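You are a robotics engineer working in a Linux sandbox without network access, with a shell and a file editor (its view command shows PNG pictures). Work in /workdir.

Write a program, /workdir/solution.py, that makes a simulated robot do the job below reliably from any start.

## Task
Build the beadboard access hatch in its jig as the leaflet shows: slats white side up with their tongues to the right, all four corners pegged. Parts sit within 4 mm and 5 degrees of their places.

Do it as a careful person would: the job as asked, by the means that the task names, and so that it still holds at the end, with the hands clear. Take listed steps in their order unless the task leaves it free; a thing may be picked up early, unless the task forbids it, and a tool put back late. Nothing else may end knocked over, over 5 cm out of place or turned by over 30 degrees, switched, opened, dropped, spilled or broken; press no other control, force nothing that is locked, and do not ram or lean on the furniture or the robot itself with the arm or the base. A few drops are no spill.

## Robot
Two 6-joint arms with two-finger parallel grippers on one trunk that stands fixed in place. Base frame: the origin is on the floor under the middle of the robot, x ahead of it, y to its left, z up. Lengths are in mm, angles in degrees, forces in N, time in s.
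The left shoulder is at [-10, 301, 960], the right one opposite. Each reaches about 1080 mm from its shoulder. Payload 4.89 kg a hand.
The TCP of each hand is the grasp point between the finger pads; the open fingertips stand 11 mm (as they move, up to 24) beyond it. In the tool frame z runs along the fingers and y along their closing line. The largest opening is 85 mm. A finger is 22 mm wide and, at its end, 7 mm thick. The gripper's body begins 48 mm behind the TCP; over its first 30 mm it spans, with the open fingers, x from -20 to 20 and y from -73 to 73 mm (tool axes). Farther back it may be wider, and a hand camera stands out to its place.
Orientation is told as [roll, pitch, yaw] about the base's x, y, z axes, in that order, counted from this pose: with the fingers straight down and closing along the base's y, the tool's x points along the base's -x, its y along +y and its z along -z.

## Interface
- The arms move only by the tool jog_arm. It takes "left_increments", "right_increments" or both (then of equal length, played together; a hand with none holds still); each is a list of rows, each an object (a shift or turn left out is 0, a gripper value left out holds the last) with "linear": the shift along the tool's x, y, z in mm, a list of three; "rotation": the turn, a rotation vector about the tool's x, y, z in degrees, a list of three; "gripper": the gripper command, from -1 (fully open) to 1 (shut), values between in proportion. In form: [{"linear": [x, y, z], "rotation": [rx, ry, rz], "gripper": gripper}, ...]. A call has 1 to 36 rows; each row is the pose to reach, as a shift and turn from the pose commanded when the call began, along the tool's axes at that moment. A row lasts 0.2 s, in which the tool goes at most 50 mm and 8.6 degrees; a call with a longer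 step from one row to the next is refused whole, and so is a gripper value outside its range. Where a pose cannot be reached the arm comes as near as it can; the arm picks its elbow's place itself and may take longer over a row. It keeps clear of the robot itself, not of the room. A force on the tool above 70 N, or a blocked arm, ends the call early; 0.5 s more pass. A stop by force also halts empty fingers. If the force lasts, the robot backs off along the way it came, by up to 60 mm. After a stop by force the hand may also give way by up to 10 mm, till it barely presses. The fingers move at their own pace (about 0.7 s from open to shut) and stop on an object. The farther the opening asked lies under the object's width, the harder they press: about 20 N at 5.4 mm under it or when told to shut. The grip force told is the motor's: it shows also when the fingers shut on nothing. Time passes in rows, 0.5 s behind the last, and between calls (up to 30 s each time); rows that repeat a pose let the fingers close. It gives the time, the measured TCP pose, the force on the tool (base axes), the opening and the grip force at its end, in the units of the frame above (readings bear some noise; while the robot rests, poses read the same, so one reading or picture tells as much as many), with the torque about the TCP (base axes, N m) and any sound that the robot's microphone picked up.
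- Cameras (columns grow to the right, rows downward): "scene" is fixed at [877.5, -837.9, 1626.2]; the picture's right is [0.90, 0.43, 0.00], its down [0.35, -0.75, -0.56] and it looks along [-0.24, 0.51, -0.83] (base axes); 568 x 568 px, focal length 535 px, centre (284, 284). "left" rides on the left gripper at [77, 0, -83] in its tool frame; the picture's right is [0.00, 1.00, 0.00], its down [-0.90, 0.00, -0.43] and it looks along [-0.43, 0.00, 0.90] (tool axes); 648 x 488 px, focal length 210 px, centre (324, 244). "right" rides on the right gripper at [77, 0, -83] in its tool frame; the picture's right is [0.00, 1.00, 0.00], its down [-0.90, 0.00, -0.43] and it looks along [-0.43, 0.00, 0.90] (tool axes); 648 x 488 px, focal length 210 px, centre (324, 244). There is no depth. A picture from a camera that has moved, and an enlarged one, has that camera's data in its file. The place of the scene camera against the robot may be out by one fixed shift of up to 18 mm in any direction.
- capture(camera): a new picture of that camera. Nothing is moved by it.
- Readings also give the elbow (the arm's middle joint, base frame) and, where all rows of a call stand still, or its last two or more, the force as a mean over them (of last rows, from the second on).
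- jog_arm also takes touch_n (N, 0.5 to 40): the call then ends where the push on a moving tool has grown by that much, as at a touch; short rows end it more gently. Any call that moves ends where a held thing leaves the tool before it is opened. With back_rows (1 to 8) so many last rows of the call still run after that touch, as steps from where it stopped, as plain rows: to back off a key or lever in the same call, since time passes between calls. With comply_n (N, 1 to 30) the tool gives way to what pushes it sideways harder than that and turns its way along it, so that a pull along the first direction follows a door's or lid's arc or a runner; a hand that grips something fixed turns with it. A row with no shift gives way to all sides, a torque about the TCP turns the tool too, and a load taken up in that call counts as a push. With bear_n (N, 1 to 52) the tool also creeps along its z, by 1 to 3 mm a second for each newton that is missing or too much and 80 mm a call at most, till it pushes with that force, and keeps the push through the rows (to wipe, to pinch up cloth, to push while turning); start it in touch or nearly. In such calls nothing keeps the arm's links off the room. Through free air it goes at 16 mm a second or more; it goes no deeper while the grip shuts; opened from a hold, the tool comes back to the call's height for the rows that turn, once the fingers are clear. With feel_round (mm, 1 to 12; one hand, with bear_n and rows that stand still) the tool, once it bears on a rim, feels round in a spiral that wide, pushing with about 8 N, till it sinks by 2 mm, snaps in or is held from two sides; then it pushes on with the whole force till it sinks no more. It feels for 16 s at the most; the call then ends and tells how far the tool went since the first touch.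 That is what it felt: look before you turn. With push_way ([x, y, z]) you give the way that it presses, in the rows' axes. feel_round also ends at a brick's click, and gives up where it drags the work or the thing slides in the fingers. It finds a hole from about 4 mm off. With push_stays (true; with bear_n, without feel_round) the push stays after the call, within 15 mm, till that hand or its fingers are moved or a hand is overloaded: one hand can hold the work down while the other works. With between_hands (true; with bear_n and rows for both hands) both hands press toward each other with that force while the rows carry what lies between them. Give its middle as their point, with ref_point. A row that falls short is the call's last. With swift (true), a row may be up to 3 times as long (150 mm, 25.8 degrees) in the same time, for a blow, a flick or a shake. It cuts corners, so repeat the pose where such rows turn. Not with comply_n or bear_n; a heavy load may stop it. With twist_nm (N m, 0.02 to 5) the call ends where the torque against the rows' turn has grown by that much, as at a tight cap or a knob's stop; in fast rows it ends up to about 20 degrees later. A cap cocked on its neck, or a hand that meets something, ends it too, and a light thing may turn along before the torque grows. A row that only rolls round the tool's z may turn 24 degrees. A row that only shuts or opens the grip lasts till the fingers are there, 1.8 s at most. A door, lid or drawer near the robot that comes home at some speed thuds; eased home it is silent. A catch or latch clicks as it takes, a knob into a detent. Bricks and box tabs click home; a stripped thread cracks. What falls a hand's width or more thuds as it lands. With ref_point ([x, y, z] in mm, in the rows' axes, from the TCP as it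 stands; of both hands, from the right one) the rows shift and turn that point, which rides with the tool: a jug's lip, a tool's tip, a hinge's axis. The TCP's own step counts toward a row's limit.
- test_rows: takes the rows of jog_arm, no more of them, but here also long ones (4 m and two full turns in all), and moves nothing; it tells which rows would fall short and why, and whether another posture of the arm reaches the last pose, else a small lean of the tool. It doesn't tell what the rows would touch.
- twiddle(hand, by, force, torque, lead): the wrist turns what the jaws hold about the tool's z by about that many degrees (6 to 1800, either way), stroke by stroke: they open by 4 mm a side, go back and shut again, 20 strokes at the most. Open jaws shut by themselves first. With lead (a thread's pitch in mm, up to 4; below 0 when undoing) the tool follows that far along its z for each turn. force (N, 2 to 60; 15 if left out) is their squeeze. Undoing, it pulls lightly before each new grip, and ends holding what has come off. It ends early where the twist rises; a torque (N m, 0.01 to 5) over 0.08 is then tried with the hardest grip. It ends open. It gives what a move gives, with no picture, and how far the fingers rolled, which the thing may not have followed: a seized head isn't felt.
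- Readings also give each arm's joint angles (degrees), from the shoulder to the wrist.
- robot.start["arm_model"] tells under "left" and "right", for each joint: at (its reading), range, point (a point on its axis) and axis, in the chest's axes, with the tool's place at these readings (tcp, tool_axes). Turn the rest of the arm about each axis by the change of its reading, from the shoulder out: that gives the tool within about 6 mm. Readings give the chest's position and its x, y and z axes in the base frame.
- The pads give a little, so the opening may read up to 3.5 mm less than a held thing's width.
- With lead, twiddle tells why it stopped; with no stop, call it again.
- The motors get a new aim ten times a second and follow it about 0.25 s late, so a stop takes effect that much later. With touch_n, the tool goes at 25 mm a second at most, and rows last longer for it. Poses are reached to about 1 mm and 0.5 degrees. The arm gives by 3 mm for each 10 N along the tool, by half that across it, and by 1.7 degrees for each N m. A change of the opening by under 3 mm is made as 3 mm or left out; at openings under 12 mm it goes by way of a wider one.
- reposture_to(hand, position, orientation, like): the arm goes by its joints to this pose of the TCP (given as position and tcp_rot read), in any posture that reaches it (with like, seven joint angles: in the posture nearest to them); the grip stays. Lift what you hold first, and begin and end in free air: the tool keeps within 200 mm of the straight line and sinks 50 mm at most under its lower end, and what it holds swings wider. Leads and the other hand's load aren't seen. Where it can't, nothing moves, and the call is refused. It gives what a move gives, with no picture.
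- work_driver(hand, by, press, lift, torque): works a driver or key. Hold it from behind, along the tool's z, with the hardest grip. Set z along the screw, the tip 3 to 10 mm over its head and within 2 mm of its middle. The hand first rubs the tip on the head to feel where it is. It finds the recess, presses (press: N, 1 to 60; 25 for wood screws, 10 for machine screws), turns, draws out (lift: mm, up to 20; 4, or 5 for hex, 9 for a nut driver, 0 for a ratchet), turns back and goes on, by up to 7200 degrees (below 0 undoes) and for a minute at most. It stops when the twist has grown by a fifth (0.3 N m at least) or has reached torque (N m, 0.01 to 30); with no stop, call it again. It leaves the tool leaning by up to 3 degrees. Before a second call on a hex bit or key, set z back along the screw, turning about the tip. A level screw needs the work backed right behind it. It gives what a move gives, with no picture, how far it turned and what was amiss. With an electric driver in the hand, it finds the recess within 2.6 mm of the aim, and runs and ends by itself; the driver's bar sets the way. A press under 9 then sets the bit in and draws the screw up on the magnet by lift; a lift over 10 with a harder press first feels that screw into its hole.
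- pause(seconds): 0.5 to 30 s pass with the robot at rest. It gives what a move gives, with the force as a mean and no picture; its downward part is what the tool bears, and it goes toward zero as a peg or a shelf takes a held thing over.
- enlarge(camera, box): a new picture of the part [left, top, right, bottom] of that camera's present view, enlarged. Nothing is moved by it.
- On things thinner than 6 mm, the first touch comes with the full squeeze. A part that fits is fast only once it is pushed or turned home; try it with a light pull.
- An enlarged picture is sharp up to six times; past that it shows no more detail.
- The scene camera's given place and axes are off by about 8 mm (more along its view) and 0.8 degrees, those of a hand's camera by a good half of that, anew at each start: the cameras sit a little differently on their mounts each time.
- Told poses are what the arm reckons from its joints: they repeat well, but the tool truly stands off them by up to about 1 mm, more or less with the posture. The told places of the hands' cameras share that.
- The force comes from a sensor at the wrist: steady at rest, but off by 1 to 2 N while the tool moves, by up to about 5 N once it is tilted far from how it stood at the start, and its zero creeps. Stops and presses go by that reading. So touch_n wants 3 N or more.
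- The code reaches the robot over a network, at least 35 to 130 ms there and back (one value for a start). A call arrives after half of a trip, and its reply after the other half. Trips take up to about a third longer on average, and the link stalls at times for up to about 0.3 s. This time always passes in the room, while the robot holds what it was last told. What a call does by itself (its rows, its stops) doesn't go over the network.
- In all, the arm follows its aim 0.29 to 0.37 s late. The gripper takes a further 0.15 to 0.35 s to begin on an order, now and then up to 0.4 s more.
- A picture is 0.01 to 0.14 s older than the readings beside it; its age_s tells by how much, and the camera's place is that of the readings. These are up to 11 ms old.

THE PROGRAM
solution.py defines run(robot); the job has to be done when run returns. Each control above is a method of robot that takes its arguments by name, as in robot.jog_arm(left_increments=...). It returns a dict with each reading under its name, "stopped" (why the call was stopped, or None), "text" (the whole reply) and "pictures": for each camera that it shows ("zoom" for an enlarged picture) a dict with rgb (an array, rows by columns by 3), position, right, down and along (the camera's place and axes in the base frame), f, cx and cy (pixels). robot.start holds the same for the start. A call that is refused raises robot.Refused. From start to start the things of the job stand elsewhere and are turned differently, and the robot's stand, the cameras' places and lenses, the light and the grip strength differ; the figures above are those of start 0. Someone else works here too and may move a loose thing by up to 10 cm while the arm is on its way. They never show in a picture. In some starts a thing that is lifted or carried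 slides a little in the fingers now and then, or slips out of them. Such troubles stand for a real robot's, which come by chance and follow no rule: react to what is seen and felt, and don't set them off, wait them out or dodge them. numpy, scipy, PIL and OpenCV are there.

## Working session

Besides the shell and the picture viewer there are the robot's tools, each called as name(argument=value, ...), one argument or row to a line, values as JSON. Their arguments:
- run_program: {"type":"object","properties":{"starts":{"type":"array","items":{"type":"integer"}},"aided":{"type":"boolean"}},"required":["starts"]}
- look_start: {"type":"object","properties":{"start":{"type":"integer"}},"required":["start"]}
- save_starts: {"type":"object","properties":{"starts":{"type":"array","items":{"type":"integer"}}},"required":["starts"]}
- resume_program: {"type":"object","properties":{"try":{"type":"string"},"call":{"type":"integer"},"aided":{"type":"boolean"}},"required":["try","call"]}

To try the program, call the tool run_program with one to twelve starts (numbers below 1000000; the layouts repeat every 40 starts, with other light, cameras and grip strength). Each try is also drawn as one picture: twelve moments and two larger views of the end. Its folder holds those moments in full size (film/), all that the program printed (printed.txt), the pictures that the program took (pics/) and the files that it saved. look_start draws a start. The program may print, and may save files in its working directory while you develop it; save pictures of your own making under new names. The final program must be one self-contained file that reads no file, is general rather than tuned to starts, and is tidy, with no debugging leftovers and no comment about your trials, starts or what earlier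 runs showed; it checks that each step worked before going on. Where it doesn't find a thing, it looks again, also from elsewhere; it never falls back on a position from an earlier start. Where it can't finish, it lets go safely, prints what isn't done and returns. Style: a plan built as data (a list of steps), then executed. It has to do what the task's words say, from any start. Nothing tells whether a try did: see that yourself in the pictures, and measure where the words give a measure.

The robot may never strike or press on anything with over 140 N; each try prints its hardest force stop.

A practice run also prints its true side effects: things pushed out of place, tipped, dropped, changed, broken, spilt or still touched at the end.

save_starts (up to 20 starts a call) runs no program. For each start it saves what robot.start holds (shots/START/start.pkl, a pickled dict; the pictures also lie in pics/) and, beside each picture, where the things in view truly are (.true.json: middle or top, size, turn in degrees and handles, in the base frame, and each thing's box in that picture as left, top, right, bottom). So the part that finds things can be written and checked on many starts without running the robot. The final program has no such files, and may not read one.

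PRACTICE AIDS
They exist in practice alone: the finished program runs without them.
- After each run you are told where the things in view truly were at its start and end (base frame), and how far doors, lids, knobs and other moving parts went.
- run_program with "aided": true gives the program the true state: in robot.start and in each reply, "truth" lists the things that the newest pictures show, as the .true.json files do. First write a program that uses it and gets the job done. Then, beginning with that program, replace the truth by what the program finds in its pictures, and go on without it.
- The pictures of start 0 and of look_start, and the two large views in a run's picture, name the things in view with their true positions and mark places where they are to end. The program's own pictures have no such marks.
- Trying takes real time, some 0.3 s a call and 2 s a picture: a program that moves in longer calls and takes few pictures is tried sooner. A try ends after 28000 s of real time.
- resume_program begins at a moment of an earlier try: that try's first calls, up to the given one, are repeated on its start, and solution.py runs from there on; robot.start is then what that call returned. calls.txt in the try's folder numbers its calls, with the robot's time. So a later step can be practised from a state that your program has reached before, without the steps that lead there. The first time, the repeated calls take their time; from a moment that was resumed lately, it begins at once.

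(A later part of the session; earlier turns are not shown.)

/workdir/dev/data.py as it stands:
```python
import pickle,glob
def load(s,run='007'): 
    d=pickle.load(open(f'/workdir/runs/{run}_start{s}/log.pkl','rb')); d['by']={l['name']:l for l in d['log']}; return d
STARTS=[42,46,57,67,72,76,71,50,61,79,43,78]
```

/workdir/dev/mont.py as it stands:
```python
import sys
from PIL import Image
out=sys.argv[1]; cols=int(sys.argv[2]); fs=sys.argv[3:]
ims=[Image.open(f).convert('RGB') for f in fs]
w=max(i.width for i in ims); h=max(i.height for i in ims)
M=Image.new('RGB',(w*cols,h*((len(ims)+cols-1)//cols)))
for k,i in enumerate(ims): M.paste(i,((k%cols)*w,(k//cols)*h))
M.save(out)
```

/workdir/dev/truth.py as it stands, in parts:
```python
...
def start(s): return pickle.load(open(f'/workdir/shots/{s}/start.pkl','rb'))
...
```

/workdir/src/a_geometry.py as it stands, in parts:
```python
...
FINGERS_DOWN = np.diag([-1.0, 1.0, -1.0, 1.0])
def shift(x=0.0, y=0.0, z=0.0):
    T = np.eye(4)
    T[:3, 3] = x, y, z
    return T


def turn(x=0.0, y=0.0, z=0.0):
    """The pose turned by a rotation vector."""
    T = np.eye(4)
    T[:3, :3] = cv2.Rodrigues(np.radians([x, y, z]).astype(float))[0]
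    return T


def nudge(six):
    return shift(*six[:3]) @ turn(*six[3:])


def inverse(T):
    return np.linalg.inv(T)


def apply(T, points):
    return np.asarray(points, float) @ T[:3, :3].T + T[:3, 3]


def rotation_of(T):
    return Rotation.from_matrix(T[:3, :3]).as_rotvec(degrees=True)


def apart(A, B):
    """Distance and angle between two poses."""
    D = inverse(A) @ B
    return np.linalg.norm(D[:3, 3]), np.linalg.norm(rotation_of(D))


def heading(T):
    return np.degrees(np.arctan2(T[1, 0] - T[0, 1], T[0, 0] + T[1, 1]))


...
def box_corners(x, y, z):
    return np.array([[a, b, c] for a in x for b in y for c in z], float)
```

```bash
cd /workdir && cat > src/b_arm.py <<'E'
# ---------------------------------------------------------------- the arm

class Trouble(Exception):
    """A step did not work out."""


def tip_length(gap):
    """How far the fingertips stand beyond the TCP at this opening."""
    return np.interp(gap, [0, 15, 30, 47, 55, 65, 85], [24.1, 24.5, 23.7, 21.7, 20.3, 17.9, 11.2])


class Arm:
    """One arm. Its poses and forces are told in `frame`, which is at first the base frame."""

    def __init__(self, robot, side):
        self.robot, self.side = robot, side
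        self.model = robot.start["arm_model"][side]
        self.frame = np.eye(4)
        self.chest = shift(*robot.start["chest position"])
        self.chest[:3, :3] = np.transpose(robot.start["chest axes"])
        self.read(robot.start)
        self.aim, self.readings = self.pose, 1

    def work_in(self, frame):
        """Goes over to another frame, given in the present one."""
        self.frame = self.frame @ frame
        self.chest, self.pose, self.aim = (inverse(frame) @ T for T in (self.chest, self.pose, self.aim))

    def read(self, reply):
        side = self.side
        pose = shift(*reply[side + "_position"])
        pose[:3, :3] = Rotation.from_euler("xyz", reply[side + "_tcp_rot"], degrees=True).as_matrix()
        self.pose = inverse(self.frame) @ pose @ FINGERS_DOWN
        self.force = (reply.get(side + "_mean force") or reply[side + "_wrist_force"]) @ self.frame[:3, :3]
        self.moment = reply[side + "_moment"] @ self.frame[:3, :3]
        self.gap = reply[side + "_finger_gap"]
        self.stopped = reply["stopped"]

    def forward(self, joints):
        """The tool's pose at these joint angles, and its Jacobian."""
        T, lines = self.chest, []
        for angle, point, axis in zip(joints - self.model["at"], self.model["point"], self.model["axis"]):
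            lines.append((apply(T, point), T[:3, :3] @ axis))
            T = T @ shift(*point) @ turn(*np.multiply(axis, angle)) @ shift(*np.negative(point))
        tool = shift(*self.model["tcp"])
        tool[:3, :3] = np.transpose(self.model["tool_axes"])
        T = T @ tool
        points, axes = np.array(lines).transpose(1, 0, 2)
        return T, np.hstack([np.radians(np.cross(axes, T[:3, 3] - points)), axes]).T

    def reaches(self, target):
        """Whether the arm gets there with a bent elbow and its joints well within their ranges."""
        joints = np.array(self.model["at"], float)
        for _ in range(40):
            T, J = self.forward(joints)
            miss = np.r_[target[:3, 3] - T[:3, 3], rotation_of(target @ inverse(T))]
            if np.abs(miss).max() < 0.3:
                break
            step = np.linalg.solve(J.T @ J + 0.002 * np.eye(len(joints)), J.T @ miss)
            joints += step * min(1.0, 25 / np.abs(step).max())
            joints[3] = max(joints[3], 8.0)
        else:
            return False
        joints[-1] = (joints[-1] + 180) % 360 - 180
        low, high = np.transpose(self.model["range"])
        inside = (joints > low + 6) & (joints < high - 6) | (low == high)
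        return bool(inside.all() and joints[3] > 16 and 30 < joints[5] < 150)

    def yaw_of(self, T):
        """The tool's yaw, counted so that the wrist does not pass its end stop."""
        x, y = T[:2, 3] - apply(self.chest, self.model["point"][0])[:2]
        middle = np.degrees(np.arctan2(y, x) - np.arcsin(min(1.0, 134 / np.hypot(x, y))))
        return (heading(T @ FINGERS_DOWN) - middle + 180) % 360 - 180 + middle

    def between(self, A, B, pace):
        """Poses on the straight way from A to B, at most `pace` mm and 8 degrees apart."""
        yaws = self.yaw_of(A), self.yaw_of(B)
        leans = [turn(z=-yaw) @ shift(*-T[:3, 3]) @ T for yaw, T in zip(yaws, (A, B))]
        lean = rotation_of(inverse(leans[0]) @ leans[1])
        way = B[:3, 3] - A[:3, 3]
        count = int(max(np.linalg.norm(way) / pace, (abs(yaws[1] - yaws[0]) + np.linalg.norm(lean)) / 8)) + 1
        return [shift(*A[:3, 3] + s * way) @ turn(z=yaws[0] + s * (yaws[1] - yaws[0])) @ leans[0] @ turn(*s * lean)
                for s in np.arange(1, count + 1) / count]

    def jog(self, poses, gap=None, **options):
        """One call through these poses; tells whether it ran to its end.

        Rows count from the commanded pose, which the readings show only roughly, so it is tracked as `aim`.
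        """
        rows = []
        for T in poses:
            step = inverse(self.aim) @ T
            rows.append({"linear": step[:3, 3].tolist(), "rotation": rotation_of(step).tolist()})
            if gap is not None:
                rows[-1]["gripper"] = float(np.clip(1 - gap / 42.5, -1, 1))
        self.read(self.robot.jog_arm(**{self.side + "_increments": rows}, **options))
        distance, angle = apart(self.pose, poses[-1])
        if self.stopped or options.keys() & {"bear_n", "comply_n"} or distance > 8 or angle > 4:
            turned = apart(self.aim, poses[-1])[1] > 0.5 or apart(self.aim, self.pose)[1] > 1.5
            self.aim = shift(*self.pose[:3, 3] - self.aim[:3, 3]) @ self.aim
            self.aim, self.readings = self.pose if turned else self.aim, 1
        else:
            self.aim = poses[-1]
        return not self.stopped

    def move(self, *targets, pace=45.0, gap=None, **options):
        """Goes straight from target to target; tells whether it arrived without a stop."""
        poses = [self.aim]
        for target in targets:
            poses += self.between(poses[-1], target, pace)
        poses = poses[1:] + poses[-1:]
        while len(poses) > 36:
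            if not self.jog(poses[:30], gap, **options):
                return False
            poses = poses[30:]
        return self.jog(poses, gap, **options)

    def fly(self, *targets, **options):
        """A move through free air, after which the reading also corrects the tracked aim."""
        if not self.move(*targets, **options):
            raise Trouble("the hand was stopped on its way: " + str(self.stopped))
        self.readings = min(self.readings + 1, 6)
        miss = inverse(self.aim) @ self.pose
        self.aim = self.aim @ nudge(np.r_[miss[:3, 3], rotation_of(miss)] / self.readings)

    def touches(self, target, force=4.0, pace=2.0):
        """Goes slowly toward the target; tells whether it met something first."""
        return not self.move(target, pace=pace, touch_n=force)

    def open_to(self, gap):
        self.jog([self.aim] * 3, gap)
E
cat > src/c_view.py <<'E'
# ---------------------------------------------------------------- pictures

BRIGHT = np.array([1.0, 1.0, 1.0]) / 3
BLUE = np.array([-1.0, 0.0, 1.0])
CAMERA_ON_TOOL = np.array([77.0, 0.0, -83.0])


class View:
    """A picture of the hand's camera, with the camera's pose and what the fingers hide."""

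    def __init__(self, picture, tool, gap, frame=np.eye(4), mount=np.eye(4)):
        self.rgb = np.asarray(picture["rgb"], np.float32)
        self.f, self.centre = picture["f"], np.array([picture["cx"], picture["cy"]])
        self.told = shift(*apply(tool, CAMERA_ON_TOOL))
        self.told[:3, :3] = frame[:3, :3].T @ np.transpose([picture["right"], picture["down"], picture["along"]])
        self.tool, self.camera = tool, self.told @ mount
        self.clear = np.ones(self.rgb.shape[:2], np.float32)
        self.clear[[0, -1], :] = self.clear[:, [0, -1]] = 0
        tip, half = tip_length(gap), gap / 2
        for side in (-1, 1):
            pad = box_corners((-12, 12.5), (side * (half - 1), side * (half + 10)), (tip - 40, tip + 1))
            knuckle = box_corners((-14, 15), (side * (half - 1), side * (half + 27)), (tip - 50, tip - 33))
            root = box_corners((-20, 21), (side * 3, side * 76), (-68, -62))
            self.hide(apply(tool, pad))
            self.hide(apply(tool, np.vstack([knuckle, root])))
        self.hide(apply(tool, box_corners((-20, 21), (-76, 76), (-68, -46))))

    def hide(self, corners):
        hull = cv2.convexHull(np.round(self.project(corners)).clip(-9999, 9999).astype(np.int32))
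        cv2.fillConvexPoly(self.clear, hull, 0.0)

    def without(self, boxes):
        """The same view with what these boxes cover left out."""
        view = copy.copy(self)
        view.clear = self.clear.copy()
        for corners in boxes:
            view.hide(corners)
        return view

    def project(self, points, camera=None):
        camera = self.camera if camera is None else camera
        q = (np.asarray(points, float) - camera[:3, 3]) @ camera[:3, :3]
        return q[..., :2] / np.maximum(q[..., 2:], 1e-3) * self.f + self.centre

    def on_level(self, pixel, z):
        """Where the ray of a pixel meets the height z."""
        ray = self.camera[:3, :3] @ np.r_[(np.asarray(pixel) - self.centre) / self.f, 1.0]
        return self.camera[:3, 3] + ray * (z - self.camera[2, 3]) / min(ray[2], -0.05)

    def read(self, layer, pixels):
        grid = (pixels - 0.5).clip(-9, 9999).astype(np.float32)
        grid = grid.reshape(-1, pixels.shape[-2], 2)
        values = cv2.remap(layer, grid[..., 0], grid[..., 1], cv2.INTER_LINEAR)
        return values.reshape(pixels.shape[:-1] + layer.shape[2:])

    def colours(self, points):
        """The colours at these points, and which of them are in sight."""
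        pixels = self.project(points)
        return self.read(self.rgb, pixels), self.read(self.clear, pixels) > 0.99

    def from_above(self, z):
        """The picture laid out on the level z: colours, what is in sight, points and cell size."""
        height = self.camera[2, 3] - z
        cell = max(1.5, height / 130)
        middle = self.on_level(self.centre - [0, 0.25 * self.f], z)
        steps = np.arange(-1.6 * height, 1.6 * height, cell)
        x, y = np.meshgrid(middle[0] + steps, middle[1] + steps)
        points = np.dstack([x, y, np.full_like(x, z)])
        return *self.colours(points), points, cell


class Outline:
    """Points along a thing's edges, each with the colour that drops across it outward."""

    def __init__(self):
        self.rows = []

    def line(self, a, b, profile, colour=BRIGHT, spacing=4.0):
        """An edge with the thing on its left; the outermost (offset, z) of the profile is what shows."""
        a, b = np.array(a, float), np.array(b, float)
        length = np.linalg.norm(b - a)
        along = (b - a) / length
        out = np.array([along[1], -along[0]])
        profile = (list(profile) * 3)[:3]
        for s in np.linspace(2.5, length - 2.5, max(2, int(length / spacing))):
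            choices = [[*a + along * s + out * offset, z] for offset, z in profile]
            self.rows.append((choices, [*along, 0], [*out, 0], colour, False))
        return self

    def polygon(self, corners, profile, colour=BRIGHT, spacing=4.0):
        for a, b in zip(corners, corners[1:] + corners[:1]):
            self.line(a, b, profile, colour, spacing)
        return self

    def hole(self, centre, radius, colour=BRIGHT):
        for angle in np.linspace(0, 2 * np.pi, 16, endpoint=False):
            out = -np.array([np.cos(angle), np.sin(angle), 0])
            self.rows.append(([centre - radius * out] * 3, [-out[1], out[0], 0], out, colour, True))
        return self

    def done(self):
        self.choices, self.along, self.out, self.colour, self.small = (np.array(c) for c in zip(*self.rows))
        return self

    def facing(self, view, pose, reach):
        """The edge points as the view has them: place on the thing, outward direction in the picture, colour."""
        pixels = view.project(apply(pose, self.choices))
        along = view.project(apply(pose, self.choices[:, 0] + self.along)) - pixels[:, 0]
        out = view.project(apply(pose, self.choices[:, 0] + self.out)) - pixels[:, 0]
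        normal = along[:, ::-1] * [1, -1] / (np.linalg.norm(along, axis=1, keepdims=True) + 1e-9)
        normal *= np.sign((normal * out).sum(1, keepdims=True))
        outermost = np.einsum("nkc,nc->nk", pixels, normal).argmax(1)
        use = ~self.small | (reach <= 3.0)
        return self.choices[np.arange(len(normal)), outermost][use], normal[use], self.colour[use]


def edges_near(view, outline, pose, reach):
    """Looks across the outline for its edges, up to `reach` mm either way.

    Gives the points on the thing, the directions, the pixels found, the strengths and the pixels per mm.
    """
    points, normal, colour = outline.facing(view, pose, reach)
    scale = view.f / max(40.0, (inverse(view.camera) @ pose)[2, 3])
    span = int(2 * max(1.5, reach * scale)) + 3
    offsets = np.arange(-span, span + 1) / 2
    pixels = view.project(apply(pose, points))
    across = pixels[:, None] + offsets[None, :, None] * normal[:, None]
    seen = view.read(view.clear, across).min(1) > 0.99
    points, normal, colour, pixels, across = (a[seen] for a in (points, normal, colour, pixels, across))
    if not len(points):
        return points, normal, pixels, np.zeros(0), scale
    beside = normal[:, None, ::-1] * [1, -1]
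    levels = np.einsum("nkc,nc->nk", sum(view.read(view.rgb, across + s * beside) for s in (-1, 0, 1)) / 3, colour)
    drop = (levels[:, :-4] + levels[:, 1:-3] - levels[:, 3:-1] - levels[:, 4:]) / 2
    offsets = offsets[2:-2]
    best = (drop * np.exp(-0.5 * (offsets / offsets[-1]) ** 2)).argmax(1).clip(1, len(offsets) - 2)
    rows = np.arange(len(best))
    before, peak, after = (drop[rows, best + k] for k in (-1, 0, 1))
    fine = ((before - after) / np.minimum(before - 2 * peak + after, -1e-6) / 4).clip(-0.5, 0.5)
    return points, normal, pixels + (offsets[best] + fine)[:, None] * normal, peak, scale


def fit(outline, views, place, spread, reaches, mount=None):
    """Fits numbers, each expected within its `spread` of zero, so that the outline lies on the pictures' edges.

    `place` makes the thing's pose from the numbers and `mount` the camera's seat, if that is sought too.
    Gives the numbers and the share of the edge points in sight that lie on an edge.
    """
    spread = np.array(spread, float)
    numbers, support = np.zeros(len(spread)), 0.0
    for reach in reaches:
        found = [edges_near(view, outline, place(numbers), reach) for view in views]
        strengths = np.concatenate([f[3] for f in found])
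        if len(strengths) < 12:
            return numbers, 0.0
        usual = max(8.0, np.percentile(strengths, 70))
        weights = (strengths / (0.5 * usual)).clip(0, 1)

        def misses(values):
            pose, parts = place(values), []
            for view, (points, normal, pixels, _, _) in zip(views, found):
                camera = view.told @ mount(values) if mount else None
                parts.append(((view.project(apply(pose, points), camera) - pixels) * normal).sum(1))
            return np.concatenate(parts)

        tolerance = max(0.3, 0.2 * reach * found[0][4])
        for widen in (3.0, 1.5, 1.0, 1.0):
            miss = misses(numbers)
            J = np.transpose([(misses(numbers + step) - miss) / 0.01 for step in 0.01 * np.eye(len(spread))])
            trust = weights / (1 + (miss / (widen * tolerance)) ** 2) ** 2 / (3 * tolerance) ** 2
            numbers -= np.linalg.solve(J.T @ (J * trust[:, None]) + np.diag(spread ** -2),
                                       J.T @ (trust * miss) + numbers / spread ** 2)
        if mount:
            for view in views:
                view.camera = view.told @ mount(numbers)
        near = np.abs(misses(numbers)) < max(0.7, 0.6 * found[0][4])
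        support = np.mean(near & (strengths > max(5.0, 0.2 * usual)))
    return numbers, support


def refine(outline, views, pose, spread, reaches):
    """The pose with which the outline fits the pictures best, and how well it does."""
    numbers, support = fit(outline, views, lambda six: pose @ nudge(six), np.maximum(spread, 1e-3), reaches)
    return pose @ nudge(numbers), support


def best_places(layer, points, cell, weight, radius, yaws, count):
    """Slides and turns a pattern, weight(x, y), over a layer laid out from above; gives the best poses."""
    steps = np.arange(-int(radius / cell), int(radius / cell) + 1) * cell
    x, y = np.meshgrid(steps, steps)
    scores = []
    for yaw in np.radians(yaws):
        kernel = weight(x * np.cos(yaw) + y * np.sin(yaw), y * np.cos(yaw) - x * np.sin(yaw))
        kernel = np.where(kernel > 0, kernel / kernel[kernel > 0].sum(), kernel / -kernel[kernel < 0].sum())
        scores.append(cv2.filter2D(layer.astype(np.float32), -1, kernel.astype(np.float32),
                                   borderType=cv2.BORDER_CONSTANT))
    score, which, poses = np.max(scores, 0), np.argmax(scores, 0), []
    for _ in range(count):
        at = np.unravel_index(score.argmax(), score.shape)
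        if score[at] <= 0:
            break
        poses.append(shift(*points[at]) @ turn(z=yaws[which[at]]))
        x, y = np.moveaxis(apply(inverse(poses[-1]), points)[..., :2], -1, 0)
        score[(np.abs(x) < 0.6 * radius) & (np.abs(y) < 28)] = -1
    return poses


def within(x, y, xs, ys):
    return (x > xs[0]) & (x < xs[1]) & (y > ys[0]) & (y < ys[1])
E
cat > dev/head.py <<'E'
import copy
import pickle
import cv2
import numpy as np
from scipy.spatial.transform import Rotation
E
python3 - <<'E'
import sys; sys.path.insert(0,'/workdir/dev')
from data import *
d=load(42); print(d['by']['bars']['truth'][0])
E
python3 dev/mont.py /tmp/m.png 4 $(for s in 42 46 57 67 72 76 71 50 61 79 43 78; do ls runs/007_start$s/pics/*_right.png | sed -n 3p; done); python3 -c "
from PIL import Image
i=Image.open('/tmp/m.png'); i.resize((i.width*3//4,i.height*3//4)).save('/tmp/m.png')"
```

```text
{'name': 'grooved stile', 'centre': [407.0, -55.0, 752.0], 'size': [45.0, 220.0, 24.0], 'yaw': 42.0, 'tilt': 0, 'foot_top_z': [740.0, 764.0]}
```

View /tmp/m.png

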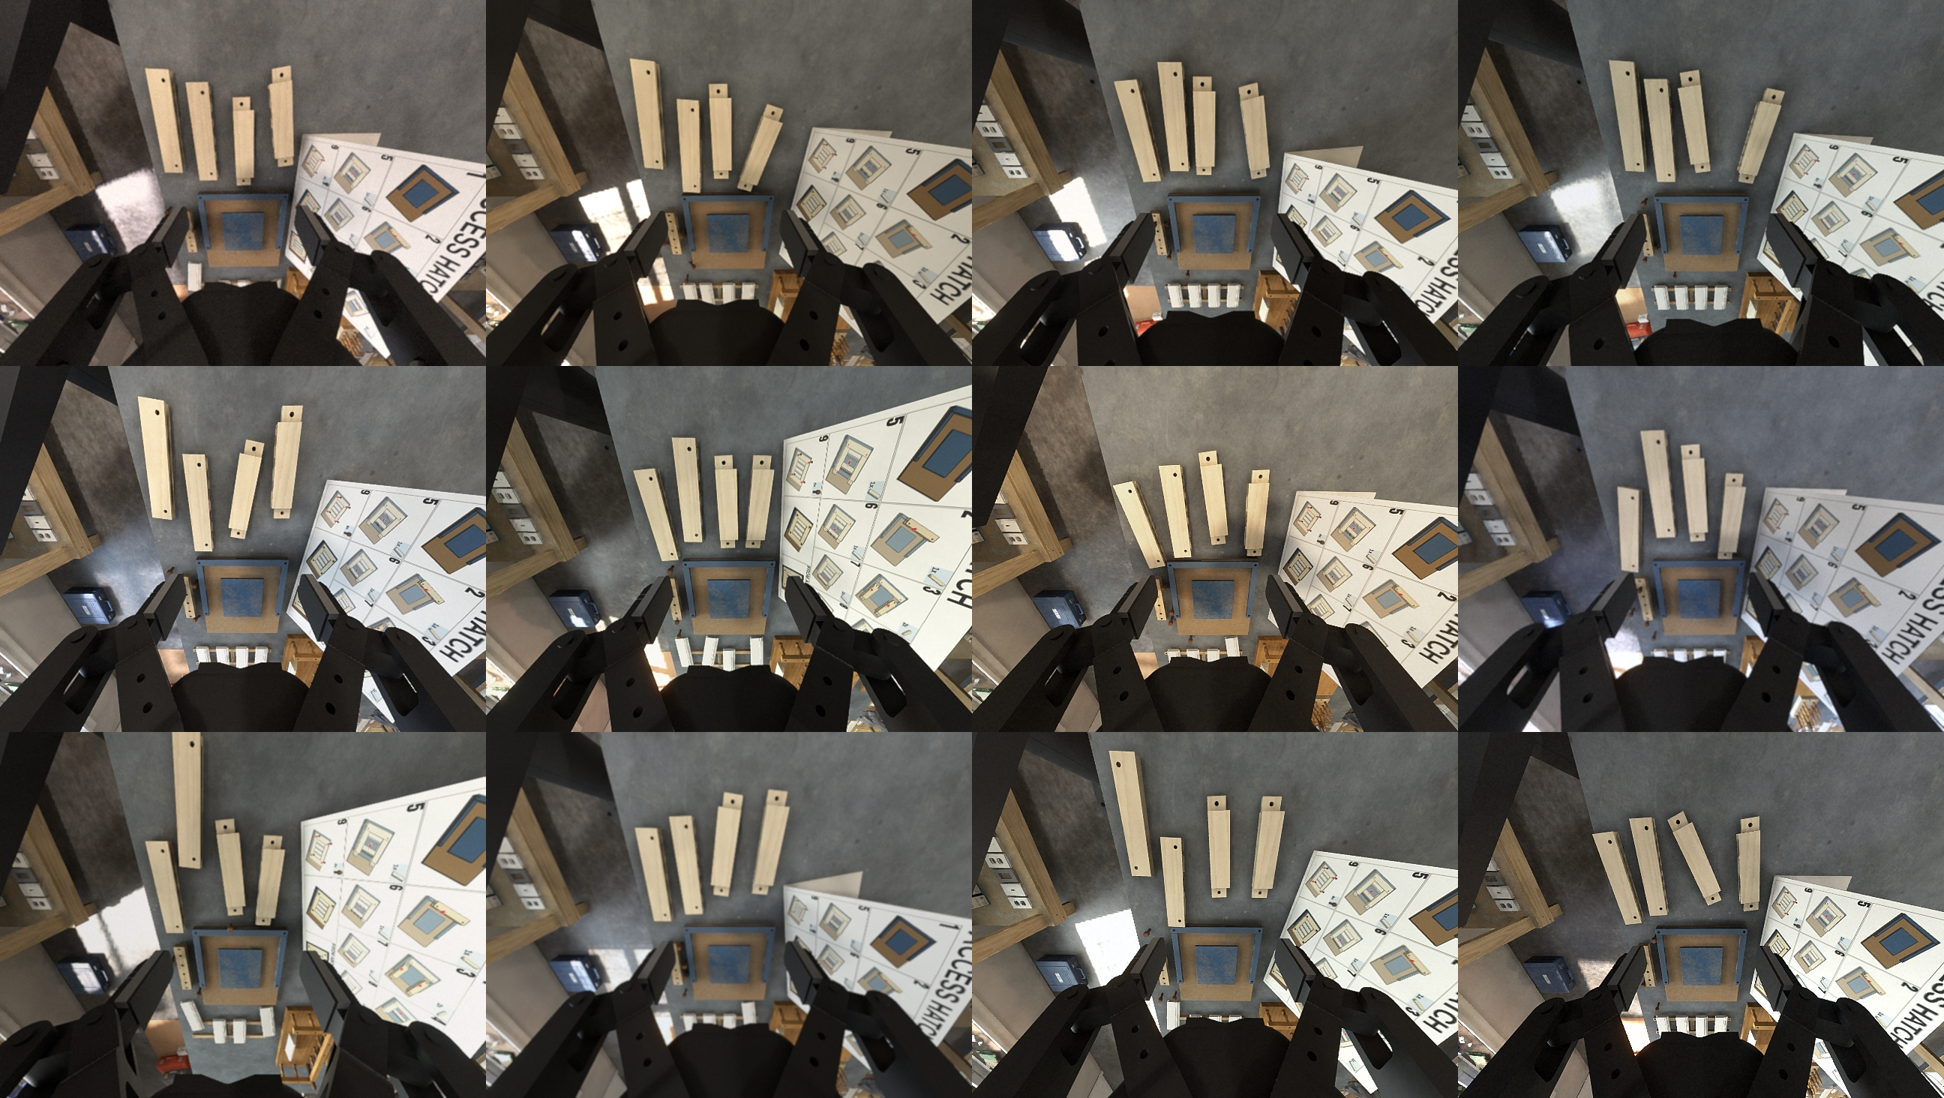

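```bash
cd /workdir && ls runs/00[345]_start1/pics | tr '\n' ' '; python3 - <<'E'
import sys; sys.path.insert(0,'/workdir/dev')
from data import *
import cv2, numpy as np
ims=[]
for s in [42,76,50]:
    d=load(s); a=d['by']['slats']['pic']['rgb'][60:280,170:490]; b=d['by']['pegs']['pic']['rgb'][70:290,180:500]
    ims.append(np.hstack([cv2.resize(x,None,fx=2.6,fy=2.6,interpolation=cv2.INTER_CUBIC) for x in (a,b)]))
cv2.imwrite('/tmp/m.png',np.vstack(ims)[...,::-1])
E
```

```text
runs/003_start1/pics: 000_left.json 000_left.png 000_right.json 000_right.png 000_scene.json 000_scene.png 001_zoom.json 001_zoom.png 002_zoom.json 002_zoom.png 003_zoom.json 003_zoom.png 004_zoom.json 004_zoom.png 005_zoom.json 005_zoom.png 006_zoom.json 006_zoom.png 007_zoom.json 007_zoom.png 008_zoom.json 008_zoom.png 009_zoom.json 009_zoom.png 010_zoom.json 010_zoom.png 011_zoom.json 011_zoom.png  runs/004_start1/pics: 000_left.json 000_left.png 000_right.json 000_right.png 000_scene.json 000_scene.png 004_right.json 004_right.png 006_right.json 006_right.png 010_right.json 010_right.png 013_right.json 013_right.png 015_right.json 015_right.png 018_right.json 018_right.png 020_right.json 020_right.png 024_right.json 024_right.png  runs/005_start1/pics: 000_left.json 000_left.png 000_right.json 000_right.png 000_scene.json 000_scene.png 006_right.json 006_right.png 007_zoom.json 007_zoom.png 008_zoom.json 008_zoom.png 014_right.json 014_right.png 015_zoom.json 015_zoom.png 016_zoom.json 016_zoom.png 022_right.json 022_right.png 023_zoom.json 023_zoom.png 029_right.json 029_right.png 030_zoom.json 030_zoom.png 031_zoom.json 031_zoom.png 037_right.json 037_right.png 038_zoom.json 038_zoom.png 044_right.json 044_right.png 045_zoom.json 045_zoom.png 046_zoom.json 046_zoom.png 052_right.json 052_right.png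 053_zoom.json 053_zoom.png 059_right.json 059_right.png 060_zoom.json 060_zoom.png 068_right.json 068_right.png 069_zoom.json 069_zoom.png 070_zoom.json 070_zoom.png 
```

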